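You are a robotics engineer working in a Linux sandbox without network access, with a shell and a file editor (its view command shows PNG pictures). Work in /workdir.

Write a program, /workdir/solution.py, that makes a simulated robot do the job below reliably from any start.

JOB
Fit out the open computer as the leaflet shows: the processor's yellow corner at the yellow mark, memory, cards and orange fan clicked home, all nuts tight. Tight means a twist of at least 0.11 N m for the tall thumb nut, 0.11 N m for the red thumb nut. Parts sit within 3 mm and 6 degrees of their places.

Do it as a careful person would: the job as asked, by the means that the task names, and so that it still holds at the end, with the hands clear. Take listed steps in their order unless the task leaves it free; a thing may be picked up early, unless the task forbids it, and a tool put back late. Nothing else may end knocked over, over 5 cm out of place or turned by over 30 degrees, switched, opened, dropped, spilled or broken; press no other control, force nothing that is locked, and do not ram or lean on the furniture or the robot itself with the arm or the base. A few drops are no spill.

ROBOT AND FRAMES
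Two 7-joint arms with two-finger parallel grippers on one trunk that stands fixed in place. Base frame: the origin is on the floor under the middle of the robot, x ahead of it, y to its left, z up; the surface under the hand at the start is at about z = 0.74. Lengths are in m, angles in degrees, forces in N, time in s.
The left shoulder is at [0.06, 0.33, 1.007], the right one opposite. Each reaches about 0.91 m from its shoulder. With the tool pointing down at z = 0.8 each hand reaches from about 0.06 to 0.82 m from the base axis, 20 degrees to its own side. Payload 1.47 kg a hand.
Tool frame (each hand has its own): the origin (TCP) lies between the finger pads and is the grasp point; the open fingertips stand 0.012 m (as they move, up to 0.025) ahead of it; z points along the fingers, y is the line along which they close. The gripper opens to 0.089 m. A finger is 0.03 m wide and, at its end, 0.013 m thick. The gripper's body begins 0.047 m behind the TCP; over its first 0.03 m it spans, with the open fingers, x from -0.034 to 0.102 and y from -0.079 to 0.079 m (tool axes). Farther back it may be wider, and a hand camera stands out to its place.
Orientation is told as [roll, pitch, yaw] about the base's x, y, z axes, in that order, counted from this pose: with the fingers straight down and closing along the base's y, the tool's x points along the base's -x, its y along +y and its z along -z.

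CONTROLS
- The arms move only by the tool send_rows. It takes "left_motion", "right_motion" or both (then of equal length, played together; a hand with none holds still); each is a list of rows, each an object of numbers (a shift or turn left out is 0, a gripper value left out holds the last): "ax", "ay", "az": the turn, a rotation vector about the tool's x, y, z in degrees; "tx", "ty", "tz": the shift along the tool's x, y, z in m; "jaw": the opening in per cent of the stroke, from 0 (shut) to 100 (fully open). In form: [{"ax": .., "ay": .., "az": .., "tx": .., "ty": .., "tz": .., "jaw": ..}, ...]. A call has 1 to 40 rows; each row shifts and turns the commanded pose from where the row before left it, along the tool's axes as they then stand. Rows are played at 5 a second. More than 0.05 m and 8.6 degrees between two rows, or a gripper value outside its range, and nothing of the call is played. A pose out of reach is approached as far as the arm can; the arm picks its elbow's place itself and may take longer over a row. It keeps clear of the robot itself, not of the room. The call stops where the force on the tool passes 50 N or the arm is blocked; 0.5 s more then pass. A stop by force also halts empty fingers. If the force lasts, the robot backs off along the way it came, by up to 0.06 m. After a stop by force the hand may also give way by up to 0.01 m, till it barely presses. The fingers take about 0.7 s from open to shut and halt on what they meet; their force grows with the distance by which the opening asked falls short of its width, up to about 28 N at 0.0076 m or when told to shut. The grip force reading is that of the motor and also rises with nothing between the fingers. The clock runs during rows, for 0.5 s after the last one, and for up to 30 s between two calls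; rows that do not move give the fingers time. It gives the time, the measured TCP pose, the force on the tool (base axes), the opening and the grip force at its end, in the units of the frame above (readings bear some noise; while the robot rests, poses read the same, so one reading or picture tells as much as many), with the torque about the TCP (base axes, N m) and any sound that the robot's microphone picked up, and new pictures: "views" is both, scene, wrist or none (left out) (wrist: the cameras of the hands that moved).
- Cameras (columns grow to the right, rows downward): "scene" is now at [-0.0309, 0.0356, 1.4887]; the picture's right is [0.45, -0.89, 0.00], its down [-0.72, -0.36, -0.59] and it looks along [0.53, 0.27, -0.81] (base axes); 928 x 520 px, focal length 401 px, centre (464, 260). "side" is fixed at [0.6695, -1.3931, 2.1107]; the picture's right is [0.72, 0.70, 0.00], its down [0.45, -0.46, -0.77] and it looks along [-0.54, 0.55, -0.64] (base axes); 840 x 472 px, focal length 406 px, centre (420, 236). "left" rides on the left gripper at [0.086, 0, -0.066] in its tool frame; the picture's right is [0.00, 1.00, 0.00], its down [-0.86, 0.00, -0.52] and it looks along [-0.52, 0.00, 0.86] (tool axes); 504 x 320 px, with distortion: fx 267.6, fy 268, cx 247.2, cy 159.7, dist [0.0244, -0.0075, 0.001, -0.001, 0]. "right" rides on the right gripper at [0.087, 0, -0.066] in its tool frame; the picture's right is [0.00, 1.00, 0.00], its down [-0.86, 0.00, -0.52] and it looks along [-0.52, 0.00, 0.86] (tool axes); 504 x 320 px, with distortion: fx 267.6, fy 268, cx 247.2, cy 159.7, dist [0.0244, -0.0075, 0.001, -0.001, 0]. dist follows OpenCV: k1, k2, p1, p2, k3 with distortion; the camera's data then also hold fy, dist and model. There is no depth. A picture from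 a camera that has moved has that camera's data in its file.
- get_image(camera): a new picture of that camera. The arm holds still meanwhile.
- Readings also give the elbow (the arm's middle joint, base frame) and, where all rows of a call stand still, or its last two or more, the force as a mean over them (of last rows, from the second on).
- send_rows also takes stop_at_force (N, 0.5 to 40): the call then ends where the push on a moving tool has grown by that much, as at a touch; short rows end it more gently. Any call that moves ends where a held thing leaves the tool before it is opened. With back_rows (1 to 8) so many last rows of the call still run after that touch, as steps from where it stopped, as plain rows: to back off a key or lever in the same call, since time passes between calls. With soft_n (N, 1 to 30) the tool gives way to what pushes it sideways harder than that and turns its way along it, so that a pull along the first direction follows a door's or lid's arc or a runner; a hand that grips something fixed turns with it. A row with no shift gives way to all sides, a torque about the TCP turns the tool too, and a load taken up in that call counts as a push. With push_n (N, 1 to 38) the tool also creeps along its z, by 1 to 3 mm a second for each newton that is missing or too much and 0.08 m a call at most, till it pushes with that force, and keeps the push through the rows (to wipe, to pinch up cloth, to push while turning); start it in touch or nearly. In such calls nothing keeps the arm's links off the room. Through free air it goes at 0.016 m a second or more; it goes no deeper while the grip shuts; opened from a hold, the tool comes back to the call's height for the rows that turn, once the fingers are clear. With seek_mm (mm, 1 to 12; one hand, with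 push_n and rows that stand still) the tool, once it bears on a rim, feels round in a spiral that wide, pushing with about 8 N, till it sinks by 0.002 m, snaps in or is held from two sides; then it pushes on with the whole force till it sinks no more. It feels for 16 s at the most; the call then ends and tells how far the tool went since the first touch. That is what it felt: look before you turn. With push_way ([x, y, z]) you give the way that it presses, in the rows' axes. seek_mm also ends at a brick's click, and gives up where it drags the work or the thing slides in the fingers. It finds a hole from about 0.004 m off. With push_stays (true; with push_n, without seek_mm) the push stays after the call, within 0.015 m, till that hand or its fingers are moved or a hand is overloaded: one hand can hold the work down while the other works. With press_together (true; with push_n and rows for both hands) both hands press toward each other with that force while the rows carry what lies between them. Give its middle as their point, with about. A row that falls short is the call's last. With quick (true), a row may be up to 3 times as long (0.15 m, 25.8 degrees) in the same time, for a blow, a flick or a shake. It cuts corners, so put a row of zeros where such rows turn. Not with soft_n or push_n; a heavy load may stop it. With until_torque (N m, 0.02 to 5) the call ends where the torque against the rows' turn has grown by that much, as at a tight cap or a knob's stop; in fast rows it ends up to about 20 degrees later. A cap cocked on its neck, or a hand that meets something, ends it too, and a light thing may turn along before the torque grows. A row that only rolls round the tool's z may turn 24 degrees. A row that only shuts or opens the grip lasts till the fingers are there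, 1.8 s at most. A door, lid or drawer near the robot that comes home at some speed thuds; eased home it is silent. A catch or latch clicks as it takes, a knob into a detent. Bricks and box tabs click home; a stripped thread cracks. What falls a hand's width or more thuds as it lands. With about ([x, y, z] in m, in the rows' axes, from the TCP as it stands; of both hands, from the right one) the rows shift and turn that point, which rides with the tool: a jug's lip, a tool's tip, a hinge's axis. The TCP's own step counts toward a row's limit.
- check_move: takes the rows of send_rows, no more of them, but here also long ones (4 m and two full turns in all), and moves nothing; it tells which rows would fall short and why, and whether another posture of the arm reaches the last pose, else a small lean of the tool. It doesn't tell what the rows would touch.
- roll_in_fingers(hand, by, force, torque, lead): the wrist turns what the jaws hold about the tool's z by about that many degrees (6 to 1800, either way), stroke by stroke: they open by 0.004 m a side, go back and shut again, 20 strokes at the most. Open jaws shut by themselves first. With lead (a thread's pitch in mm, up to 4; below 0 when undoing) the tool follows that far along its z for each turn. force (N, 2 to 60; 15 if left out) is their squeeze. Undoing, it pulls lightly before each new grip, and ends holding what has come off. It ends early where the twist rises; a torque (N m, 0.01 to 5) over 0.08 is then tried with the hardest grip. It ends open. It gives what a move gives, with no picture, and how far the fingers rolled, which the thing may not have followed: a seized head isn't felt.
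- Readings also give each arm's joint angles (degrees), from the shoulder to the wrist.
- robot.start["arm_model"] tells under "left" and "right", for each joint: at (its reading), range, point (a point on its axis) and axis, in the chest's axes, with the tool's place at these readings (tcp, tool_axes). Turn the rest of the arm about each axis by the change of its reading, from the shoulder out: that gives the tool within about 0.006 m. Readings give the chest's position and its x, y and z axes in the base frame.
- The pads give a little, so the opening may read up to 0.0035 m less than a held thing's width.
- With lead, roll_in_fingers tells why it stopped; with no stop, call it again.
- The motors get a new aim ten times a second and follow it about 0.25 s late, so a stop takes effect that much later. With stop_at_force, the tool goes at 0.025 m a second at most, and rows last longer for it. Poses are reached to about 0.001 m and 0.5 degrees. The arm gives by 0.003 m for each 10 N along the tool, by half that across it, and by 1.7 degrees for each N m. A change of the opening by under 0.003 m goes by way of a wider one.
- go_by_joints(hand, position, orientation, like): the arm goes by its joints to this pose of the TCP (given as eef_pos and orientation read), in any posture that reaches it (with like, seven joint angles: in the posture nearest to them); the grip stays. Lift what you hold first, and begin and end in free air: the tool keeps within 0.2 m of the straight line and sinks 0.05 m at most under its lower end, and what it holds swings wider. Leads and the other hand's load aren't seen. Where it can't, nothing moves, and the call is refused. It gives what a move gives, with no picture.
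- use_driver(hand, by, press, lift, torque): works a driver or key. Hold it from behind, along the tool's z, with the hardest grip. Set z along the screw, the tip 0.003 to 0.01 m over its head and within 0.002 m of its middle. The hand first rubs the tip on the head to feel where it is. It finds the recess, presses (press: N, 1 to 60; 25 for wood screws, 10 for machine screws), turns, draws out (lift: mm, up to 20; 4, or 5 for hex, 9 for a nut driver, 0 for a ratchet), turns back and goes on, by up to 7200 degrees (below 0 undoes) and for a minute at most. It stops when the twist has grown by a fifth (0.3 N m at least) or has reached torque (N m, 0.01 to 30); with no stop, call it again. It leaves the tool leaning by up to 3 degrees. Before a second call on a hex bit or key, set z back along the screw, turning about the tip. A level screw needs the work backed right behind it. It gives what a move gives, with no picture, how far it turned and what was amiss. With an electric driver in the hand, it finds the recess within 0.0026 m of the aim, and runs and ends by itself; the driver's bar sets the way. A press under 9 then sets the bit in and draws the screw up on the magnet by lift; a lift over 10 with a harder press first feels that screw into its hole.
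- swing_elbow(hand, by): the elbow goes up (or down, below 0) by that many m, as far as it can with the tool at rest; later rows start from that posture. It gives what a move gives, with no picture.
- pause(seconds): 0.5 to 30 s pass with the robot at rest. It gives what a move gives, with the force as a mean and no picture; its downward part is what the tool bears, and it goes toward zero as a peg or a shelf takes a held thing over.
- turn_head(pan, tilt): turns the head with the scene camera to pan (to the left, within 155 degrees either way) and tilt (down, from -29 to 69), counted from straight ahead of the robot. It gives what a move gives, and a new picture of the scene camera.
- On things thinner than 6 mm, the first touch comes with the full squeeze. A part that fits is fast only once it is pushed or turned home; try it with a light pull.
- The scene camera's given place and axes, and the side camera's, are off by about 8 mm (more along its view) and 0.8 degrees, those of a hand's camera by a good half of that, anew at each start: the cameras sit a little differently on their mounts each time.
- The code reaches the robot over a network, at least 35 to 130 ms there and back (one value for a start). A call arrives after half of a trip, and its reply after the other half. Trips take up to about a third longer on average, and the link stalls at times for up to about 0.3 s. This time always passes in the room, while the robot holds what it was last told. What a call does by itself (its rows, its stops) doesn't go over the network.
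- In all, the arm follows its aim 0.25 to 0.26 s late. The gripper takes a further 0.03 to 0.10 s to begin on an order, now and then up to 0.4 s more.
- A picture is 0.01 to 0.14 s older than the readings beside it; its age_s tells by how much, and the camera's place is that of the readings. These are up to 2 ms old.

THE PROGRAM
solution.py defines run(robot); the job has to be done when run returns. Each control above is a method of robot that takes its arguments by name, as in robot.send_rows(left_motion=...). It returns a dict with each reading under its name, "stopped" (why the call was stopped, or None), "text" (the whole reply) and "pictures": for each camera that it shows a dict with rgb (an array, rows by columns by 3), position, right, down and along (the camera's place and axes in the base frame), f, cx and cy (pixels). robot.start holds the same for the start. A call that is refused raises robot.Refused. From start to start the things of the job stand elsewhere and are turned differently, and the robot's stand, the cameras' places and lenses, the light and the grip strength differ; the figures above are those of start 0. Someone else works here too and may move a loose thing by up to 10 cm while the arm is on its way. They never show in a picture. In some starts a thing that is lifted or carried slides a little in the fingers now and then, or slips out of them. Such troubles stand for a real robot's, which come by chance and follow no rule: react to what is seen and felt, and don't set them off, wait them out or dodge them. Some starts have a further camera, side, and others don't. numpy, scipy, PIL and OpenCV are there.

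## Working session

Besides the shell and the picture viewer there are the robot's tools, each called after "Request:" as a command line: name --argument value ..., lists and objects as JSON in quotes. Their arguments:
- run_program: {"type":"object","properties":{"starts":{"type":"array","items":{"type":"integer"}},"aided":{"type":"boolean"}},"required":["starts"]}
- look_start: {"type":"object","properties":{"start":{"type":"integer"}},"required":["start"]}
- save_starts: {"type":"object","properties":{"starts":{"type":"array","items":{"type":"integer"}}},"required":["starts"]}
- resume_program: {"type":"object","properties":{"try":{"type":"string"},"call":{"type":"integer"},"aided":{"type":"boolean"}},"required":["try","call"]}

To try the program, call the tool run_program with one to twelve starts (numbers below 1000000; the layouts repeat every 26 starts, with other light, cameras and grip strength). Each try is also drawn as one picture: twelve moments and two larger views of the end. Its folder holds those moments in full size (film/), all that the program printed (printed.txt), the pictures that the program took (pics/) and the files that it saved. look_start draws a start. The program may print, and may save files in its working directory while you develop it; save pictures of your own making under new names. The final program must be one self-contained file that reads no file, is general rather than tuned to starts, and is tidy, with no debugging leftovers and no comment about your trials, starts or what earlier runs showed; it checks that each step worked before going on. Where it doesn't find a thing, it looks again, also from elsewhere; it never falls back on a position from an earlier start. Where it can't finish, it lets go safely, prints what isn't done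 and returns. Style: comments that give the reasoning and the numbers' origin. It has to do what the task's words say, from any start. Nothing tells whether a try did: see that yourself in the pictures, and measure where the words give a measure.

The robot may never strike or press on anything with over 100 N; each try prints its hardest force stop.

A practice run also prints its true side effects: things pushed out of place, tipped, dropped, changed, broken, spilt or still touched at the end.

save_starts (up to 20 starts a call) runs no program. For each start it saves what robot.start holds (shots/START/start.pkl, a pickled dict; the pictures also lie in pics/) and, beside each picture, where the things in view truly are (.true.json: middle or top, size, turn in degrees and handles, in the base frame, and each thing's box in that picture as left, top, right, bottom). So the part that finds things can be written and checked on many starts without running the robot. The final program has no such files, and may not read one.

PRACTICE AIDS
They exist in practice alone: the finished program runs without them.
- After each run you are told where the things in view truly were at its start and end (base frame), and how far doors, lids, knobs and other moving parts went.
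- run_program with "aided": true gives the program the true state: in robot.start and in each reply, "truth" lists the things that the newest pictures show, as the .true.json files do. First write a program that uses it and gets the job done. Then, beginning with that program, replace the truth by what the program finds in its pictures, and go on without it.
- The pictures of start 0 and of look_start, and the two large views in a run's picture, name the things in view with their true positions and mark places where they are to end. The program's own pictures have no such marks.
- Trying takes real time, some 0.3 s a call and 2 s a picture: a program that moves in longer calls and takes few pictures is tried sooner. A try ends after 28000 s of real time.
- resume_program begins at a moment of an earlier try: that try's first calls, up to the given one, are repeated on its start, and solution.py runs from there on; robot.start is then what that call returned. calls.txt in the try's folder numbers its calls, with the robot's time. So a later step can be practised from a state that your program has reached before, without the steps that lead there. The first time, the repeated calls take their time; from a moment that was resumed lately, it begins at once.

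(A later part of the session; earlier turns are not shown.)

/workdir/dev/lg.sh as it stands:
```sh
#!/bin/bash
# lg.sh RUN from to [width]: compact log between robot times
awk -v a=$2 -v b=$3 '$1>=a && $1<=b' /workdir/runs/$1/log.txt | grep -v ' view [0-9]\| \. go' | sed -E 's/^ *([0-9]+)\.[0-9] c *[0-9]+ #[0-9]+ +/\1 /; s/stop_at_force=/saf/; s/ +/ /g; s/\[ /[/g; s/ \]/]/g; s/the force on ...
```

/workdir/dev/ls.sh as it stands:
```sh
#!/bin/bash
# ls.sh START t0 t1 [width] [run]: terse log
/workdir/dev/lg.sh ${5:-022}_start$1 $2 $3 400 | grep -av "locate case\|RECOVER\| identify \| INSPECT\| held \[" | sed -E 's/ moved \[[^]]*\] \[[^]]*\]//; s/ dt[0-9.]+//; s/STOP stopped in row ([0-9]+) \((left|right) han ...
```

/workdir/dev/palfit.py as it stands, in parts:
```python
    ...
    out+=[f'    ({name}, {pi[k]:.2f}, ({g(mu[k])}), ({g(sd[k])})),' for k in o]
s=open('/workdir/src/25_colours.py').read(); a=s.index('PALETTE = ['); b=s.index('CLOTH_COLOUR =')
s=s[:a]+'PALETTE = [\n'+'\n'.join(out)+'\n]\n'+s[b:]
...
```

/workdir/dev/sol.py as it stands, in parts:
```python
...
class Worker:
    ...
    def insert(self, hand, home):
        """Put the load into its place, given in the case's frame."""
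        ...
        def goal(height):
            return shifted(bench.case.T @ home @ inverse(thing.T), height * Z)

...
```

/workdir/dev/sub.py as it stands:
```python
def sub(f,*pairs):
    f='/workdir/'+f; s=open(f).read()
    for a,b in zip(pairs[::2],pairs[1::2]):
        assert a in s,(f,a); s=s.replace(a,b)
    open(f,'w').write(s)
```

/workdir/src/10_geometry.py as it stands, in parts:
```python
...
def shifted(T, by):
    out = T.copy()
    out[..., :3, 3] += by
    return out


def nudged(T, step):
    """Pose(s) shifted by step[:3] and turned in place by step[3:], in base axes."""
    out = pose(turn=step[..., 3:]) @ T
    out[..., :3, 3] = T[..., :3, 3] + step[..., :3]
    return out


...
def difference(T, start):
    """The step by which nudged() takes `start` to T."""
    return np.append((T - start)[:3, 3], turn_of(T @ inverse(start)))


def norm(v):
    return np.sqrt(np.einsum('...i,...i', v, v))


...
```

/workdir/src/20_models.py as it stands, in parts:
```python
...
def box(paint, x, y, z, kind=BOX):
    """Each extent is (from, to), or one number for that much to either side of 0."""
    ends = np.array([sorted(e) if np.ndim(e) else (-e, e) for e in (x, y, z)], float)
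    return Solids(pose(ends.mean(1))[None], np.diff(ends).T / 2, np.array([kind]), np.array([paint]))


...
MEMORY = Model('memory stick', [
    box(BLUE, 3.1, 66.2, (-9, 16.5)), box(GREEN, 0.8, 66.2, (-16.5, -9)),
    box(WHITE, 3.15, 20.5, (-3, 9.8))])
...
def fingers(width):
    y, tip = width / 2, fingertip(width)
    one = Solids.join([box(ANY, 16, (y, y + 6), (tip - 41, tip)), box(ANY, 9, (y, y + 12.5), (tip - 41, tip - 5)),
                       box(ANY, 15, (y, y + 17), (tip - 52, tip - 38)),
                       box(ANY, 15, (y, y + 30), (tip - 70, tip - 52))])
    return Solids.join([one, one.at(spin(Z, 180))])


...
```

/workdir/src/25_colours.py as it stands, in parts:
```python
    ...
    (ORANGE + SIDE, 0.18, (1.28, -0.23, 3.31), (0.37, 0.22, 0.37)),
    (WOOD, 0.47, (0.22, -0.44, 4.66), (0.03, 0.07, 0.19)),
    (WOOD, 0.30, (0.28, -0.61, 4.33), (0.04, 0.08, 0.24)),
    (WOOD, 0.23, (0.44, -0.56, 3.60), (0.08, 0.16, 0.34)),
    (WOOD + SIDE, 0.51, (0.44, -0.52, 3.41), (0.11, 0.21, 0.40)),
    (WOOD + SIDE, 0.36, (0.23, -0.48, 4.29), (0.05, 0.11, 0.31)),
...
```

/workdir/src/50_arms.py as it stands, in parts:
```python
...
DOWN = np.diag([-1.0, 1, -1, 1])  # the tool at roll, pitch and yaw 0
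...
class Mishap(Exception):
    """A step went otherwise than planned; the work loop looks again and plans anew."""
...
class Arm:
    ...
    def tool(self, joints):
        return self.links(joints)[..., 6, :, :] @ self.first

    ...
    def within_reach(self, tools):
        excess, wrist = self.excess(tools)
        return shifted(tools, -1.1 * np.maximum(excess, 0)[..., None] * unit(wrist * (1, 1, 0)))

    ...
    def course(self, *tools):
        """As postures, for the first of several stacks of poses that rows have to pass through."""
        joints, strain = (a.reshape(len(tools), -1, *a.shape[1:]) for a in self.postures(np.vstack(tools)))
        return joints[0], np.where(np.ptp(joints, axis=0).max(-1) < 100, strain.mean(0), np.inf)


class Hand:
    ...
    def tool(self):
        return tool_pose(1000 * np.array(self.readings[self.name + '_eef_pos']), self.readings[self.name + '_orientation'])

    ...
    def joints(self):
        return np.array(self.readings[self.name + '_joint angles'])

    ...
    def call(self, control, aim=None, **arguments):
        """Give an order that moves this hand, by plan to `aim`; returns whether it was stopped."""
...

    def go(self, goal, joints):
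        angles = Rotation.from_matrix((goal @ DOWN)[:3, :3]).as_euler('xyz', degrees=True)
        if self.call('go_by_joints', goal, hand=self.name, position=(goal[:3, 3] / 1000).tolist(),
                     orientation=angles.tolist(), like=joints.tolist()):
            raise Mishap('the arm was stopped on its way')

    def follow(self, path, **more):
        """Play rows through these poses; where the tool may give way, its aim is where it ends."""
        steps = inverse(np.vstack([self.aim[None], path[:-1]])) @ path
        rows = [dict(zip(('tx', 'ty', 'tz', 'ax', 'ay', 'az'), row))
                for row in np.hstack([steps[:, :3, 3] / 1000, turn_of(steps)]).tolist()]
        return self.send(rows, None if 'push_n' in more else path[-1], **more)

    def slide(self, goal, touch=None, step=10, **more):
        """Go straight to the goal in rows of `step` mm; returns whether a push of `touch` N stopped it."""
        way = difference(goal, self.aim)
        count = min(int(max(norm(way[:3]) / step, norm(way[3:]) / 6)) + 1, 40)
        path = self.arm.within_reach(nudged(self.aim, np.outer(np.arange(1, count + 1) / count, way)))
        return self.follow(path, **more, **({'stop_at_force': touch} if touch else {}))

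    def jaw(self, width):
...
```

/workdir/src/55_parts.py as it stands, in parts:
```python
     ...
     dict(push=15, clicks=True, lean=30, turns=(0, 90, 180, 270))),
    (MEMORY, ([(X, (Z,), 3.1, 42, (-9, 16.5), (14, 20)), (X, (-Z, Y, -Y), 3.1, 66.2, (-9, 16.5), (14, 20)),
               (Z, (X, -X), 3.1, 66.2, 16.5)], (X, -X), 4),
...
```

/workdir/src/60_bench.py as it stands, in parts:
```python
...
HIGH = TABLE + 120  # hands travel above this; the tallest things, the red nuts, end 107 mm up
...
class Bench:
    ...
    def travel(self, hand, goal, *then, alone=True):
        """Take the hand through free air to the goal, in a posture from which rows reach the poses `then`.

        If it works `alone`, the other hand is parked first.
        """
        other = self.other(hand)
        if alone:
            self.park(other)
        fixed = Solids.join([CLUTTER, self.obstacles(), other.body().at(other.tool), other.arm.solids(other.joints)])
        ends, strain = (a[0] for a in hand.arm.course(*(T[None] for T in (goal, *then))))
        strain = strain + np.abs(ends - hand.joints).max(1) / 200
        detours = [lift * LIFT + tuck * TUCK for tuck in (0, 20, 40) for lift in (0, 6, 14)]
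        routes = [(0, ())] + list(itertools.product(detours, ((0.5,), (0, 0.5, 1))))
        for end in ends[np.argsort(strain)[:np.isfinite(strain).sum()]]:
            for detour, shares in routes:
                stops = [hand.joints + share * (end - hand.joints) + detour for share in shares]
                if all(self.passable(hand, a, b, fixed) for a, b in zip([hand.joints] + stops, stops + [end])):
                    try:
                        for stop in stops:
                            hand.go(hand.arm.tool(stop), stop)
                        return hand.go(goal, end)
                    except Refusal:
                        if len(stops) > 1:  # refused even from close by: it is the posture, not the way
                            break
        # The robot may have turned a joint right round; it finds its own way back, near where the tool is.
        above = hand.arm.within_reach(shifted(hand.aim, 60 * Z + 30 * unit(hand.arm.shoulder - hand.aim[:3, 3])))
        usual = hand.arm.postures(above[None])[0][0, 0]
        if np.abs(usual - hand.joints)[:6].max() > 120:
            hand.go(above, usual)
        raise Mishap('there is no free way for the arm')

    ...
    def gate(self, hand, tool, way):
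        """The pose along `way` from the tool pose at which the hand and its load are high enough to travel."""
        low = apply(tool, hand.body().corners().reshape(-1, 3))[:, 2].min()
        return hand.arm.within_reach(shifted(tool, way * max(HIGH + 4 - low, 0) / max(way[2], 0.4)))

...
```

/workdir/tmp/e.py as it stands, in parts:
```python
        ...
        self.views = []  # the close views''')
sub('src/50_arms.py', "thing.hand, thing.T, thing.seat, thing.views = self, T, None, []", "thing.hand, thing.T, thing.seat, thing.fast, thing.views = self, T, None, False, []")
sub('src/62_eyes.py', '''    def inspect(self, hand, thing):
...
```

```bash
cd /workdir; dev/ls.sh 359 895 1480 125 | grep -av "saf[0-9]* -> .* w[0-9]* *$\|^[0-9]* [lr] 1 \[[0-9]*\] ->\|grip \[\|search \|locate case fan \[" | cut -c1-135 | head -60
```

```text
911 I1
916 PRINT case fan: the case fan slipped out of the fingers
926 measure case fan [183, 184, 185] met 9 8 7 7 7 of 325 LOST
936 inspected case fan False err [0 0 0] yaw 171/-9 tilt 0/90
962 measure case fan [190, 191, 192] met 50 49 50 49 51 51 54 53 55 of 273 err [1 0 0] yaw 170/-9 tilt 0/90
962 inspected case fan True err [1 0 0] yaw 170/-9 tilt 0/90
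962 CASE:L0
982 I0
994 l 16 [-1 0 27] saf4 -> [449 115 836] [0 2 179] F [0 0 0] w24 row8 touch
996 l 8 soft_n=2 push_n=6 -> [449 115 836] [0 3 179] F [0 1 4] w24 
1013 l 3 seek_mm=4 push_n=6 -> [441 117 832] [0 2 179] F [0 -1 0] w24 went: [-0.0081, 0.0017, -0.004]
1013 PRINT case fan: the case fan did not go in
1018 I3
1036 l 8 soft_n=2 push_n=6 -> [444 117 816] [0 -1 0] F [-1 0 5] w24 
1042 locate_seated case fan [200, 201] met 44 52 54 57 of 82 err [0 1 0] yaw 89/-91 tilt 0/90
1042 is_home True [0 0 0] 0.21849090406417776
1042 is_home True [0 0 0] 0.21849090406417776
1042 ===== case fan
1052 measure case fan [202, 203, 204] met 59 55 58 56 11 11 57 57 57 of 298 err [0 0 0] yaw 138/153 tilt 90/90
1052 inspected case fan True err [0 0 0] yaw 138/153 tilt 90/90
1052 CASE:L0
1067 l 23 [0 0 55] saf4 -> [485 -13 757] [0 0 152] F [0 0 0] w75 row23 touch
1074 V1
1099 l 13 [0 0 19] saf4 -> [349 -12 761] [0 0 -180] F [0 0 0] w60 row12 touch
1114 measure case fan [209, 210, 211] met 53 53 51 52 13 14 66 66 66 of 330 err [0 0 0] yaw 25/166 tilt 90/90
1114 inspected case fan True err [0 0 0] yaw 25/166 tilt 90/90
1114 CASE:L60
1123 l 13 [-71 -65 76] saf4 -> [447 28 848] [0 60 0] F [0 1 1] w75 row6 touch
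1123 PRINT case fan: the hand met something on its way to the case fan
1137 measure case fan [213, 214, 215] met 54 53 54 53 16 16 56 59 60 of 350 err [0 0 0] yaw 59/166 tilt 90/90
1137 inspected case fan True err [0 0 0] yaw 59/166 tilt 90/90
1137 CASE:L0
1152 l 23 [0 0 55] saf4 -> [349 -10 756] [0 0 89] F [0 0 0] w75 row23 touch
1156 l 13 [0 0 -128] saf16 -> [349 -13 801] [0 0 89] F [0 0 0] w0 row6 the held thing left the tool; the commanded pose is no
1156 PRINT case fan: the case fan slipped out of the fingers
1171 inspected case fan False err [0 0 -1] yaw -110/-168 tilt 88/90
1182 measure case fan [222, 223, 224] met 61 61 61 61 8 11 64 64 65 of 325 err [0 0 0] yaw 76/-168 tilt 90/90
1182 inspected case fan True err [0 0 0] yaw 76/-168 tilt 90/90
1182 CASE:L0
1198 l 23 [0 0 55] saf4 -> [350 -12 757] [0 0 89] F [0 0 0] w75 row23 touch
1205 V4
1232 l 13 [0 0 19] saf4 -> [343 -12 761] [0 1 0] F [0 0 0] w60 row13 touch
1248 measure case fan [229, 230, 231] met 68 64 69 66 14 13 73 73 73 of 305 err [0 0 0] yaw -125/-90 tilt 90/90
1248 inspected case fan True err [0 0 0] yaw -125/-90 tilt 90/90
1248 CASE:L0
1264 l 23 [0 0 55] saf4 -> [344 -12 757] [0 0 89] F [0 0 0] w75 row23 touch
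1272 V1
1299 l 13 [0 0 19] saf4 -> [351 -12 764] [0 -1 179] F [0 -1 1] w60 row13 touch
1314 measure case fan [236, 237, 238] met 66 57 66 58 22 21 64 68 63 of 256 err [0 1 0] yaw -112/174 tilt 90/90
1314 inspected case fan True err [0 1 0] yaw -112/174 tilt 90/90
1314 CASE:L0
1329 l 23 [0 0 55] saf4 -> [348 -9 756] [0 0 89] F [0 0 0] w75 row23 touch
1337 V1
1364 l 13 [0 0 19] saf4 -> [349 -11 761] [0 0 -179] F [1 0 0] w59 row13 touch
1380 measure case fan [243, 244, 245] met 47 47 48 47 15 15 58 62 64 of 337 err [0 0 0] yaw -134/-180 tilt 90/90
1380 inspected case fan True err [0 0 0] yaw -134/-180 tilt 90/90
1380 CASE:L0
1397 l 23 [0 0 55] saf4 -> [350 -12 756] [0 0 90] F [0 0 0] w75 row23 touch
1404 V2
1432 l 13 [0 0 19] saf4 -> [350 -12 760] [0 -1 179] F [0 0 0] w60 row12 touch
```

```bash
cd /workdir; cat > tmp/e1.py <<'E'
import sys; sys.path.insert(0,'dev')
from sub import sub
sub('src/25_colours.py',
"""    (WOOD, 0.47, (0.22, -0.44, 4.66), (0.03, 0.07, 0.19)),
    (WOOD, 0.30, (0.28, -0.61, 4.33), (0.04, 0.08, 0.24)),
    (WOOD, 0.23, (0.44, -0.56, 3.60), (0.08, 0.16, 0.34)),
""","""    (WOOD, 0.25, (0.22, -0.44, 4.66), (0.03, 0.07, 0.19)),
    (WOOD, 0.20, (0.28, -0.61, 4.33), (0.04, 0.08, 0.24)),
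    (WOOD, 0.35, (0.36, -0.60, 4.00), (0.06, 0.11, 0.26)),
    (WOOD, 0.20, (0.44, -0.56, 3.50), (0.08, 0.16, 0.34)),
""")
sub('src/20_models.py', "box(ANY, 15, (y, y + 17), (tip - 52, tip - 38)),", "box(ANY, 15, (y, y + 22), (tip - 52, tip - 35)),")
sub('src/55_parts.py', "(MEMORY, ([(X, (Z,), 3.1, 42, (-9, 16.5), (14, 20))", "(MEMORY, ([(X, (Z,), 3.1, 46, (-9, 16.5), (14, 20))")
sub('src/50_arms.py',
'''        angles = Rotation.from_matrix((goal @ DOWN)[:3, :3]).as_euler('xyz', degrees=True)
        if self.call('go_by_joints', goal, hand=self.name, position=(goal[:3, 3] / 1000).tolist(),
                     orientation=angles.tolist(), like=joints.tolist()):
            raise Mishap('the arm was stopped on its way')
''','''        """Go by the joints.  With a load the robot refuses some long swings that it takes in halves."""
        angles = Rotation.from_matrix((goal @ DOWN)[:3, :3]).as_euler('xyz', degrees=True)
        try:
            stopped = self.call('go_by_joints', goal, hand=self.name, position=(goal[:3, 3] / 1000).tolist(),
                                orientation=angles.tolist(), like=joints.tolist())
        except Refusal:
            if not halvings or np.abs(joints - self.joints).max() < 20:
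                raise
            middle = (self.joints + joints) / 2
            self.go(self.arm.tool(middle), middle, halvings - 1)
            return self.go(goal, joints, halvings - 1)
        if stopped:
            raise Mishap('the arm was stopped on its way')
''', "def go(self, goal, joints):", "def go(self, goal, joints, halvings=3):",
'''    def slide(self, goal, touch=None, step=10, **more):
        """Go straight to the goal in rows of `step` mm; returns whether a push of `touch` N stopped it."""
        way = difference(goal, self.aim)
        count = min(int(max(norm(way[:3]) / step, norm(way[3:]) / 6)) + 1, 40)
        path = self.arm.within_reach(nudged(self.aim, np.outer(np.arange(1, count + 1) / count, way)))
        return self.follow(path, **more, **({'stop_at_force': touch} if touch else {}))
''','''    def slide(self, goal, touch=None, step=10, start=None):
        """Go straight to the goal in rows of `step` mm; returns whether a push of `touch` N stopped it.

        Where the line is out of reach, even at its `start`, the tool keeps as near to it as it can.
        """
        start = self.aim if start is None else start
        way = difference(goal, start)
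        count = min(int(max(norm(way[:3]) / step, norm(way[3:]) / 6)) + 1, 40)
        path = self.arm.within_reach(nudged(start, np.outer(np.arange(1, count + 1) / count, way)))
        return self.follow(path, **({'stop_at_force': touch} if touch else {}))
''')
sub('src/60_bench.py',
'''        ends, strain = (a[0] for a in hand.arm.course(*(T[None] for T in (goal, *then))))
''','''        goal = hand.arm.within_reach(goal)
        ends, strain = (a[0] for a in hand.arm.course(*(T[None] for T in (goal, *then))))
''',
'''                    except Refusal:
                        if len(stops) > 1:  # refused even from close by: it is the posture, not the way
                            break
''','''                    except Refusal:  # even from close by: it is the posture, not the way
                        break
''',
"        return hand.arm.within_reach(shifted(tool, way * max(HIGH + 4 - low, 0) / max(way[2], 0.4)))",
"        return shifted(tool, way * max(HIGH + 4 - low, 0) / max(way[2], 0.4))")
E
python3 tmp/e1.py; sed -n 1,59p src/10_geometry.py | grep -A3 "def nudged\|def difference\|def shifted"; cat runs/022_start*/log.txt | grep -a "locate_seated" | sed -E 's/.*locate_seated (.*)  \[([0-9, ]*)\] met ([0-9 ]*) of ([0-9]+).*(err.*|at .*)/\1|\2|\3|\4|\5/' | awk -F'|' '{n=split($2,v,","); m=split($3,s," "); b=0; for(i=2;i<=m;i++) if(s[i]>b)b=s[i]; k=substr($1,1,6) n; a[k]=a[k] " " b ($5~/BAD/?"B":"") "/" $4} END{for(k in a) print k, a[k]}' | sort | cut -c1-260
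```

```text
def shifted(T, by):
    out = T.copy()
    out[..., :3, 3] += by
    return out
--
def nudged(T, step):
    """Pose(s) shifted by step[:3] and turned in place by step[3:], in base axes."""
    out = pose(turn=step[..., 3:]) @ T
    out[..., :3, 3] = T[..., :3, 3] + step[..., :3]
--
def difference(T, start):
    """The step by which nudged() takes `start` to T."""
    return np.append((T - start)[:3, 3], turn_of(T @ inverse(start)))

case f2  63/140 38/80 57/147 78/70 61/143 60/86 58B/140 80/88 58/139 75/79 55B/142 72/85 57/82 45/131 52/144 69/78 59/145 62/136
case f3  47/177 47/187
clamp 2  95/132 96/130 94/136 93/132 96/114 96/129 95/100 87B/138 95/114 95/123 96/114 89/114
clamp 3  86/202 93/206 91/198 79/214 87/201 92/225 87/204 87/205 84/169 83/198 82/211
disk d2  76/63 95/97 54B/46 92/111 92/101 81/90 82/173 88/146 70/72 91/144 84/55 93/78 90/96 73/64 82/44 77/76 71/95 84/82 86/103 72/60 92/146 86/81 79/99 85/92 78/95 65/98 86/86 92/106
graphi2  77/136 86/130 87/146 87/152 75/127 78/120 89/167
heat s2  69/155 70/185 66/165 63/176 79/163 64/183 73/163 73/171 82/175
heat s3  74/285 78/305
memory2  60/33 73/69 66/28 73/17 74/19 88/35 83/51 88/36 75/59 63/48 53/25 37/49 80/41 85/14 70/23 81/70 68/26 57/20
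memory3  72/137 64/253
networ2  78/63 91/69 57/179 73/145 61/72 68/76 81/61 72/168 85/78
orange2  72/235 61/215 64/234 72/236 66/232 61/218 56/225
power 2  85/107 88/89 82/107 78/90 81/90 82/105 80/111 76/118 64/133 84/135 74/104 72/106
proces2  71/127 71/111 71/110 38B/104 76/132 74/103 56/118 72/117 61/117 73/113 65B/99
proces3  72/109 73/119 67/167 68/106 58/115 73/68 49/131 64/181 74/127 71/111 57/101 65/138 64/71 53/139 84/80 54/146 68/102 75/50 66B/107
red th2  90/64 89/70 90/64 90/68 90/68 87/64 89/61 83/66 90/68 93/60 90/62 90/66 90/58 93/70
tall t2  91/69 76/69 90/76 85/76 91/70 84/65 82/65 87/70 87/75 87/71 77/70 88/76 82/72 85/67 87/64
tall t3  91/111 86/98 90/110 87/100 80/81 91/102 90/106 86/95 90/105 81/86 78/93
```

```bash
cd /workdir && wc -l src/* && cat src/50_arms* src/55_parts* src/60_bench*
```

```text
    22 src/00_head.py
   182 src/10_geometry.py
   193 src/20_models.py
    90 src/25_colours.py
    95 src/30_views.py
   117 src/35_fit.py
   249 src/40_search.py
   207 src/50_arms.py
    91 src/55_parts.py
   123 src/60_bench.py
   236 src/62_eyes.py
   179 src/70_plan.py
   404 src/80_work.py
  2188 total
# ----------------------------------------------------------------------- arms
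DOWN = np.diag([-1.0, 1, -1, 1])  # the tool at roll, pitch and yaw 0
STROKE = 89.0
MOUNT = pose((86.4, 0, -65.7), -31.14 * Y) @ spin(Z, 90)  # where the robot takes a hand's camera to be


class Mishap(Exception):
    """A step went otherwise than planned; the work loop looks again and plans anew."""


class Refusal(Mishap):
    """The robot would not take an order, and nothing moved."""


def tool_pose(position, angles):
    return pose(position, Rotation.from_euler('xyz', angles, degrees=True).as_rotvec(degrees=True)) @ DOWN


def camera_pose(picture):
    along = unit(np.array(picture['along']))
    return frame(along, unit(np.cross(along, picture['right'])), 1000 * np.array(picture['position']))


def gripper(width):
    return Solids.join([fingers(min(width, STROKE)), palm(width), CAMERA])


def limb(start, end, radius):
    way = unit(end - start)
    across = unit(np.cross(way, np.eye(3)[np.abs(way).argmin()]))
    return rod(ANY, radius, 0, 0, (-radius, norm(end - start) + radius)).at(frame(way, across, start))


class Arm:
    """The kinematics of one arm, from the robot's own model of it."""

    def __init__(self, start, name):
        model = start['arm_model'][name]
        chest = frame(*np.array(start['chest axes'])[[2, 1]], 1000 * np.array(start['chest position']))
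        self.at, self.limits = np.array(model['at']), np.array(model['range']).T
        self.points = apply(chest, 1000 * np.array(model['point']))
        self.axes = unit(np.array(model['axis']) @ chest[:3, :3].T)
        self.first = chest @ frame(*np.array(model['tool_axes'])[[2, 1]], 1000 * np.array(model['tcp']))
        self.shoulder, elbow, wrist = self.points[[1, 3, 5]]
        self.roll_sign = np.sign(self.axes[6] @ self.first[:3, 2])
        forearm = self.axes[4] * np.sign(self.axes[4] @ (wrist - elbow))
        # Upper arm, forearm and wrist, each by the index of the last joint that moves it.
        self.limbs = {2: limb(self.shoulder, elbow, 60), 3: limb(wrist - 340 * forearm, wrist, 48),
                      5: limb(wrist, self.first[:3, 3] - 247 * self.first[:3, 2], 45)}

    def links(self, joints):
        """How each of the seven links is displaced at these joint angles."""
        steps = pose(self.points) @ pose(turn=(joints - self.at)[..., None] * self.axes) @ pose(-self.points)
        return np.stack(list(itertools.accumulate(np.moveaxis(steps, -3, 0), np.matmul)), -3)

    def tool(self, joints):
        return self.links(joints)[..., 6, :, :] @ self.first

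    def solids(self, joints):
        links = self.links(joints)
        return Solids.join([solid.at(links[k]) for k, solid in self.limbs.items()])

    def excess(self, tools):
        """How far the poses are out of reach, and the way from the shoulder to their wrists.

        The wrist lies 247 mm behind the TCP and 76 mm off the tool's axis.  The straight arm
        is 649 mm long; 643 leaves the elbow bent by some 15 degrees.
        """
        wrist = tools[..., :3, 3] - 247 * tools[..., :3, 2] - self.shoulder
        along = np.sum(wrist * tools[..., :3, 2], -1)
        return np.hypot(along, norm(np.cross(wrist, tools[..., :3, 2])) - 76) - 643, wrist

    def within_reach(self, tools):
        excess, wrist = self.excess(tools)
        return shifted(tools, -1.1 * np.maximum(excess, 0)[..., None] * unit(wrist * (1, 1, 0)))

    def postures(self, tools):
        """For each pose, joint angles with three places of the elbow, and their strain (inf: none).

        Five joints set the TCP and the tool's axis (damped least squares); the last one rolls it.
        """
        excess, wrist = self.excess(tools)
        joints = np.tile([[-0.8 * swivel, 17, swivel, 92, 0, 69, 0] for swivel in (0, 25, -25)], (len(tools), 1, 1))
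        joints[..., 0] += np.degrees(np.arctan2(wrist[:, 1:2], wrist[:, :1])) * np.sign(self.axes[0, 2])
        goal, free = tools[:, None], np.array([1, 1, 0, 1, 1, 1, 0])[:, None]
        for _ in range(18):
            links = self.links(joints)
            now = links[..., 6:, :, :] @ self.first
            axes = np.einsum('...kij,kj->...ki', links[..., :3, :3], self.axes)
            points = np.einsum('...kij,kj->...ki', links[..., :3, :3], self.points) + links[..., :3, 3]
            J = free * np.concatenate([np.cross(axes, now[..., :3, 3] - points), np.cross(axes, 250 * now[..., :3, 2])], -1)
            miss = goal - now[..., 0, :, :]
            miss = np.concatenate([miss[..., :3, 3], 250 * miss[..., :3, 2]], -1)
            step = np.degrees(np.linalg.solve(J @ np.swapaxes(J, -1, -2) + 100 * np.eye(7), J @ miss[..., None])[..., 0])
            joints += step / np.maximum(np.abs(step).max(-1, keepdims=True) / 30, 1)
        roll = inverse(self.tool(joints)) @ goal
        joints[..., 6] = self.roll_sign * np.degrees(np.arctan2(roll[..., 1, 0], roll[..., 0, 0]))
        # Rows need some room in every joint, and a wrist that is neither straight nor folded up.
        valid = ((norm(miss) < 3) & (excess[:, None] < 1)
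                 & (np.abs(joints - self.limits.mean(0)) < np.ptp(self.limits, axis=0) / 2 - 12).all(-1))
        strain = (np.abs(joints[..., 2]) / 100 + np.interp(joints[..., 5], (-20, 5, 30, 115, 140), (9, 2, 0, 0, 9))
                  + np.interp(np.abs(joints[..., 4]), (70, 140), (0, 2)) + np.interp(excess, (-33, -8, 0), (0, 0.7, 1.5))[:, None])
        return joints, np.where(valid & (strain < 9), strain, np.inf)

    def course(self, *tools):
        """As postures, for the first of several stacks of poses that rows have to pass through."""
        joints, strain = (a.reshape(len(tools), -1, *a.shape[1:]) for a in self.postures(np.vstack(tools)))
        return joints[0], np.where(np.ptp(joints, axis=0).max(-1) < 100, strain.mean(0), np.inf)


class Hand:
    """One arm with its gripper and camera.  `readings` is shared by both hands."""

    def __init__(self, robot, name, readings):
        self.robot, self.name, self.readings = robot, name, readings
        self.arm = Arm(robot.start, name)
        self.aim = self.tool  # the commanded pose, from which rows count
        self.mount, self.gain = MOUNT.copy(), np.ones(3)
        self.load = self.grip = None

    @property
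    def tool(self):
        return tool_pose(1000 * np.array(self.readings[self.name + '_eef_pos']), self.readings[self.name + '_orientation'])

    @property
    def joints(self):
        return np.array(self.readings[self.name + '_joint angles'])

    @property
    def width(self):
        return float(np.clip(1000 * self.readings[self.name + '_width'], 0, STROKE))

    def body(self):
        """The gripper and its load, in the tool's frame."""
        return Solids.join([gripper(self.width)] + ([self.load.model.solids.at(self.load.T)] if self.load else []))

    def heard(self, words):
        return words in self.readings['text']

    def hold(self, thing, grip, T):
        self.load, self.grip = thing, grip
        thing.hand, thing.T, thing.seat, thing.fast, thing.views = self, T, None, False, []

    def let_go(self):
        thing, self.load = self.load, None
        thing.hand, thing.T, thing.sure = None, self.tool @ thing.T, False
        return thing

    def call(self, control, aim=None, **arguments):
        """Give an order that moves this hand, by plan to `aim`; returns whether it was stopped."""
        try:
            self.readings.update(getattr(self.robot, control)(**arguments))
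        except self.robot.Refused as reason:
            raise Refusal(f'the robot refused: {reason}') from reason
        stopped = bool(self.readings['stopped'])
        self.aim = self.tool if stopped or aim is None else aim
        if self.load and (self.heard('left the tool') or self.width < self.grip['width'] * 0.4):
            thing = self.let_go()
            thing.lose()
            raise Mishap(f'the {thing.model.name} slipped out of the fingers')
        return stopped

    def send(self, rows, aim=None, **more):
        return self.call('send_rows', aim, **{self.name + '_motion': rows}, **more)

    def go(self, goal, joints, halvings=3):
        """Go by the joints.  With a load the robot refuses some long swings that it takes in halves."""
        angles = Rotation.from_matrix((goal @ DOWN)[:3, :3]).as_euler('xyz', degrees=True)
        try:
            stopped = self.call('go_by_joints', goal, hand=self.name, position=(goal[:3, 3] / 1000).tolist(),
                                orientation=angles.tolist(), like=joints.tolist())
        except Refusal:
            if not halvings or np.abs(joints - self.joints).max() < 20:
                raise
            middle = (self.joints + joints) / 2
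            self.go(self.arm.tool(middle), middle, halvings - 1)
            return self.go(goal, joints, halvings - 1)
        if stopped:
            raise Mishap('the arm was stopped on its way')

    def follow(self, path, **more):
        """Play rows through these poses; where the tool may give way, its aim is where it ends."""
        steps = inverse(np.vstack([self.aim[None], path[:-1]])) @ path
        rows = [dict(zip(('tx', 'ty', 'tz', 'ax', 'ay', 'az'), row))
                for row in np.hstack([steps[:, :3, 3] / 1000, turn_of(steps)]).tolist()]
        return self.send(rows, None if 'push_n' in more else path[-1], **more)

    def slide(self, goal, touch=None, step=10, start=None):
        """Go straight to the goal in rows of `step` mm; returns whether a push of `touch` N stopped it.

        Where the line is out of reach, even at its `start`, the tool keeps as near to it as it can.
        """
        start = self.aim if start is None else start
        way = difference(goal, start)
        count = min(int(max(norm(way[:3]) / step, norm(way[3:]) / 6)) + 1, 40)
        path = self.arm.within_reach(nudged(start, np.outer(np.arange(1, count + 1) / count, way)))
        return self.follow(path, **({'stop_at_force': touch} if touch else {}))

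    def jaw(self, width):
        self.send([{'jaw': float(min(100 * width / STROKE, 100))}], self.aim)

    def pushing(self, force, way=-Z):
        """The arguments for a call that keeps up this force in this direction (base axes)."""
        return dict(push_n=force, push_way=(way @ self.aim[:3, :3]).tolist())

    def picture(self):
        return self.robot.get_image(camera=self.name)['pictures'][self.name]
# ------------------------------------------------------------- handling parts
# A grip is the tool's pose in a part's frame.  One on a block under 7 mm high is `thin`:
# there the fingertips feel for what bears the part.
GRIP = np.dtype([('T', float, (4, 4)), ('width', float), ('cost', float), ('thin', bool)])
PAD = np.array([(x, 0, z) for x in np.arange(-14, 15, 2) for z in np.arange(-29, 0, 2)])  # from the tip


def pinch(model, across, sides, x, y, z, depths=(9, 14, 22, 32), spins=(0,)):
    """Grips that close along `across` on this block of the model and come in from its `sides`."""
    block = box(ANY, x, y, z)
    half, middle = block.half[0], block.T[0, :3, 3]
    width, grips = 2 * half @ np.abs(across), []
    for side in sides:
        along = np.cross(across, side)
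        deep, long = 2 * half @ np.abs(side), half @ np.abs(along)
        offsets = (0,) if long < 12 or deep < 5 else np.array([0, -1, 1]) * (8 if long < 28 else long - 16)
        for depth, lean, offset, sign in itertools.product(
                set(np.minimum(depths, deep - (1.5 if deep < 7 else 3))), np.radians(range(-60, 61, 15)), offsets, (1, -1)):
            tip = frame(along * np.sin(lean) - side * np.cos(lean), sign * across,
                        middle + side * (deep / 2 - depth + 14 * abs(np.sin(lean))))
            pad = apply(tip, PAD) - middle
            pad = pad[pad @ side < deep / 2]
            shift = along * (offset - np.mean(pad @ along))
            area = 4 * np.sum(np.abs((pad + shift) @ along) < long)
            cost = 60 / np.sqrt(area) + abs(offset) / 50 + abs(lean) / 2  # a wide patch holds best
            grips.append((shifted(tip, shift) @ pose(-fingertip(width) * Z), width, cost, deep < 7))
    grips = np.array(grips, GRIP)
    grips = grips[clearance(gripper(width + 1), grips['T'], model.solids, -60 * grips['T'][:, :3, 2]) > 0.15]
    grips, count = np.tile(grips, len(spins)), len(grips)
    grips['T'] = spin(Z, np.repeat(spins, count)) @ grips['T']
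    return grips


class Kind:
    """How one kind of part is handled.

    pinches  the arguments of pinch() for each block that can be gripped
    rests    its axes that may point up when it is put down on the table
    depth    how far it sinks into its place, in mm
    push     the force that seats it, in N; with `clicks`, until it clicks
    fall     from how far above its seat it may be let go, in mm
    lean     the most that the tool may lean while putting it in, in degrees
    turns    the turns about z under which it fits its place alike
    twins    other turns under which it looks and fits alike
    """

    def __init__(self, model, pinches, rests, depth, push=6, clicks=False, fall=1.5, lean=45, turns=(0, 180), twins=()):
        self.grips = np.concatenate([pinch(model, *arguments) for arguments in pinches])
        self.grips['cost'] -= self.grips['cost'].min()
        self.depth, self.push, self.clicks, self.fall, self.lean = depth, push, clicks, fall, lean
        self.turns, self.twins = spin(Z, turns), pose(turn=[0 * Z, *twins])
        self.rests = np.array([at_rest(Thing(model, inverse(frame(up, np.roll(up, 2))))) for up in rests])
        self.round = len(turns) > 4
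        self.pairs = None  # the cost of a handover from each grip to each other one, once it is needed


AXES = (Z, -Z, X, -X, Y, -Y)
ABOUT_Y, ROUND = AXES[:4], range(0, 180, 30)
KINDS = {model: Kind(model, *arguments, **more) for model, arguments, more in (
    (PROCESSOR, ([(across, (Z, -Z), 19, 19, 2.25) for across in (X, Y)], (Z, -Z), 4),
     dict(push=3, fall=4, lean=0, turns=(0,))),
    (SINK, ([(across, (Z, -Z), 27, 27, (-11, 17.6), (14, 22)) for across in (X, Y)], (Z, -Z), 8.5), dict(lean=30)),
    (TALL_NUT, ([(Y, (Z, X, -X), 8.7, 8.7, (7, 23), (22,), ROUND)], (Z, X), 6), dict(lean=0, turns=range(0, 360, 30))),
    (RED_NUT, ([(Y, (Z,), 10.5, 10.5, (-4.5, 9.5), (22,), ROUND), (Y, (-Z, X, -X), 10.5, 10.5, (-10, 9.5), (22,), ROUND)],
               (Z, -Z, X), 6), dict(lean=0, turns=range(0, 360, 30))),
    (TOP_FAN, ([(across, (Z, -Z), 29.7, 29.7, 9.4, (14,)) for across in (X, Y)], AXES, 5),
     dict(push=15, clicks=True, lean=30, turns=(0, 90, 180, 270))),
    (MEMORY, ([(X, (Z,), 3.1, 46, (-9, 16.5), (14, 20)), (X, (-Z, Y, -Y), 3.1, 66.2, (-9, 16.5), (14, 20)),
               (Z, (X, -X), 3.1, 66.2, 16.5)], (X, -X), 4),
     dict(push=15, clicks=True, lean=30)),
    (NETWORK, ([(Y, (Z, -Z, X), (-1.9, 24), (-1.6, 6.4), (-2.4, 23.3), (14, 22)),
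                (X, (-Y,), (-36.5, 24), (-1.6, 4.8), (-2.4, 23.3)), (X, (Y,), 36.5, (-4, 6.4), 24),
                (Z, (Y,), (2, 23.2), (-4, 6.4), (-32, 28))], (-Y,), 4), dict(push=15, clicks=True, turns=(0,))),
    (GRAPHICS, ([(Y, (Z, -Z, X), (-42, 52), (-8.4, 6.4), (-20, 24.6), (14, 22, 32)),
                 (Z, (-Y,), (-42, 52), (-8.3, 4.8), (-20, 24.6), (14,)),
                 (Z, (Y,), (-33.9, 49.1), (-6, 6.4), (-32, 27.7))], (Y, -Y), 4), dict(push=15, clicks=True, turns=(0,))),
    (CASE_FAN, ([(X, (Z, Y, -Y), 12.4, 29.5, 29.6, (14, 22, 32)), (Y, (Z, X, -X), 12.4, 29.5, 29.6, (14, 22))], AXES, 20),
     dict(fall=3, twins=(90 * X, 180 * X, -90 * X))),
    (DISK, ([(Y, ABOUT_Y, 50, 4.75, 35, (14, 22, 32)), (Z, (Y, -Y), 50, 4.75, 35)], (Y, -Y), 25), dict(fall=9)),
    (BAR, ([(X, (Z, -Z), 9, 60, 5.05), (Z, (X, -X), 9, 40, 5.05, (14,))], ABOUT_Y, 16), dict(fall=3, twins=(180 * X,))),
    (SUPPLY, ([(Y, ABOUT_Y, 74.8, 20.05, 41, (22, 32, 42)), (Z, (Y, -Y), 74.8, 20.05, 41, (32,))], AXES, 17), dict(fall=3)))}

# The leaflet's steps: each part with the place of its middle in the case's frame.  Of the disks
# the middle one goes first, while there is still room for the fingers on both sides of it.
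STEPS = [(model, pose(home)) for model, home in (
    (PROCESSOR, (*SOCKET, 17)), (SINK, (*SOCKET, 37)), (TALL_NUT, (-31, 7.6, 50)), (TALL_NUT, (-131, 7.6, 50)),
    (TOP_FAN, (*SOCKET, 60.5)), (MEMORY, (-1.7, 7.6, 31)), (MEMORY, (22.3, 7.6, 31)),
    (NETWORK, (-124.7, -118.4, 46)), (GRAPHICS, (-88.5, -74.3, 46)),
    (CASE_FAN, (121.3, -16.4, 37)), (CASE_FAN, (121.3, -92.9, 37)),
    (DISK, (94.3, 69.7, 42)), (DISK, (94.3, 45.7, 42)), (DISK, (94.3, 93.7, 42)), (BAR, (66.3, 69.7, 82)),
    (RED_NUT, (66.3, 21.5, 97)), (RED_NUT, (66.3, 117.9, 97)), (SUPPLY, (-80.8, 102, 48)))]
# ------------------------------------------------------------------ the bench
HIGH = TABLE + 120  # hands travel above this; the tallest things, the red nuts, end 107 mm up
APART = 140  # go_by_joints refuses to bring the two hands much closer than this
FAR = 3000
FLOOR, CLUTTER = (box(ANY, FAR, FAR, (0, top)) for top in (TABLE, HIGH - 12))
PARKED = {'left': tool_pose((350, 550, 1120), (0, 0, 90)), 'right': tool_pose((300, -350, 1150), (0, 0, 90))}
# Three poses from which the left camera takes in all of the table ahead of its shoulder.
OVERVIEW = [tool_pose((455, 275, 1100), (0, 0, 40)), tool_pose((485, 355, 1100), (0, 0, -40)),
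            tool_pose((480, 300, 1110), (0, 20, 180))]
VIEW_TURNS = (spin(Z, range(0, 360, 30))[:, None]
              @ pose(turn=[-15 * Y, 0 * Y, 15 * Y, 30 * Y, 10 * Y + 20 * X, 10 * Y - 20 * X]) @ DOWN).reshape(-1, 4, 4)
# Joint steps that lift the tool and that draw it in, both without tilting it.
LIFT, TUCK = np.array([[0, -1, 0, 0, 0, 1, 0], [0, -1, 0, 1, 0, 0, 0]])


class Bench:
    """Both hands and all that is known of the table, with the ways to move among it."""

    def __init__(self, robot):
        readings = dict(robot.start)
        self.robot = robot
        self.hands = self.left, self.right = [Hand(robot, name, readings) for name in PARKED]
        self.case, self.leaflet, self.rack = Thing(CASE), Thing(LEAFLET), Thing(RACK)
        self.things = [self.case, self.leaflet, self.rack] + [Thing(model) for model in (  # the large ones are sought first
            PEG_BOARD, *sorted((model for model, _ in STEPS), key=lambda m: -m.area * len(m.skin)))]
        self.trunk = Solids.join([rod(ANY, 75, *hand.arm.shoulder[:2], (0, 900)) for hand in self.hands])
        self.room = Solids.join([FLOOR, self.trunk])
        self.x = self.y = None  # the table's extent

    @property
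    def known(self):
        return [t for t in self.things if t.T is not None]

    def other(self, hand):
        return self.hands[hand is self.left]

    def place(self, thing):
        return thing.place({hand: hand.tool for hand in self.hands})

    def carry_seated(self):
        for thing in self.things:
            if thing.seat is not None:
                thing.T = self.case.T @ thing.seat

    def obstacles(self, *but):
        solids = [t.model.solids.at(t.T) for t in self.known if t not in but and not t.hand]
        if self.x is not None and self.leaflet.T is None:  # it leans somewhere at the back of the table
            solids.append(box(ANY, (self.x[0] + 430, FAR), FAR, TABLE + 310))
        return Solids.join([self.room] + solids)

    def under_leaflet(self, spot):
        return self.leaflet.T is not None and clearance(box(ANY, 3, 3, 3), pose(spot), solids_of([self.leaflet]), 300 * Z)[0] < 0

    def set_table(self, table):
        """Keep out of what stands round the table: walls, a cabinet and the next table's things."""
        self.things[:int(self.x is not None)] = [table]
        self.x, self.y = (x0, x1), (y0, y1) = np.array([table.model.corners.min(0), table.model.corners.max(0)]).T[:2]
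        self.room = Solids.join([
            FLOOR, self.trunk, box(ANY, (x1, FAR), FAR, FAR), box(ANY, FAR, (y1 + 20, FAR), FAR),
            box(ANY, (-FAR, x0 - 150), (y1 - 330, FAR), TABLE + 160), box(ANY, FAR, (-FAR, y0 - 85), TABLE + 12),
            box(ANY, (x0 + 295, FAR), (-FAR, y0 - 45), TABLE + 65), box(ANY, (x0 + 315, FAR), (-FAR, y0 - 70), TABLE + 235)])

    def passable(self, hand, start, end, fixed):
        """Whether the arm gets from one posture to the other, clear of everything.

        go_by_joints would take another way if this one strayed by 200 mm or sank by 50 mm.
        """
        share = np.linspace(0, 1, int(np.abs(end - start).max() / 4) + 3)[:, None]
        links = hand.arm.links(start + share * (end - start))
        tools = links[:, 6] @ hand.arm.first
        path = tools[:, :3, 3]
        if (norm(path - path[0] - share * (path[-1] - path[0])).max() > 150 or path[:, 2].min() < path[[0, -1], 2].min() - 35
                or np.any((end < hand.arm.limits[0]) | (end > hand.arm.limits[1]))):
            return False
        gaps = np.min([clearance(hand.body(), tools, fixed), *(clearance(hand.arm.limbs[k], links[:, k], fixed) for k in (3, 5))], 0)
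        return gaps.min() > min(8, gaps[0] - 1, gaps[-1] - 1) and gaps[-1] > 0

    def travel(self, hand, goal, *then, alone=True):
        """Take the hand through free air to the goal, in a posture from which rows reach the poses `then`.

        If it works `alone`, the other hand is parked first.
        """
        other = self.other(hand)
        if alone:
            self.park(other)
        fixed = Solids.join([CLUTTER, self.obstacles(), other.body().at(other.tool), other.arm.solids(other.joints)])
        goal = hand.arm.within_reach(goal)
        ends, strain = (a[0] for a in hand.arm.course(*(T[None] for T in (goal, *then))))
        strain = strain + np.abs(ends - hand.joints).max(1) / 200
        detours = [lift * LIFT + tuck * TUCK for tuck in (0, 20, 40) for lift in (0, 6, 14)]
        routes = [(0, ())] + list(itertools.product(detours, ((0.5,), (0, 0.5, 1))))
        for end in ends[np.argsort(strain)[:np.isfinite(strain).sum()]]:
            for detour, shares in routes:
                stops = [hand.joints + share * (end - hand.joints) + detour for share in shares]
                if all(self.passable(hand, a, b, fixed) for a, b in zip([hand.joints] + stops, stops + [end])):
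                    try:
                        for stop in stops:
                            hand.go(hand.arm.tool(stop), stop)
                        return hand.go(goal, end)
                    except Refusal:  # even from close by: it is the posture, not the way
                        break
        # The robot may have turned a joint right round; it finds its own way back, near where the tool is.
        above = hand.arm.within_reach(shifted(hand.aim, 60 * Z + 30 * unit(hand.arm.shoulder - hand.aim[:3, 3])))
        usual = hand.arm.postures(above[None])[0][0, 0]
        if np.abs(usual - hand.joints)[:6].max() > 120:
            hand.go(above, usual)
        raise Mishap('there is no free way for the arm')

    def park(self, hand):
        if norm(hand.tool[:3, 3] - PARKED[hand.name][:3, 3]) > 20:
            self.travel(hand, PARKED[hand.name], alone=False)

    def gate(self, hand, tool, way):
        """The pose along `way` from the tool pose at which the hand and its load are high enough to travel."""
        low = apply(tool, hand.body().corners().reshape(-1, 3))[:, 2].min()
        return shifted(tool, way * max(HIGH + 4 - low, 0) / max(way[2], 0.4))

    def rise(self, hand):
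        """Up to travelling height: a load goes straight up, empty fingers back along their own axis."""
        beside = not hand.load and norm((hand.aim - self.other(hand).aim)[:3, 3]) < APART - 20
        gate = self.gate(hand, hand.aim @ pose(-APART * beside * Z), Z if hand.load else -hand.aim[:3, 2])
        if norm((gate - hand.aim)[:3, 3]) > 6 and hand.slide(gate, touch=16):
            raise Mishap('the hand caught on something as it rose')
```

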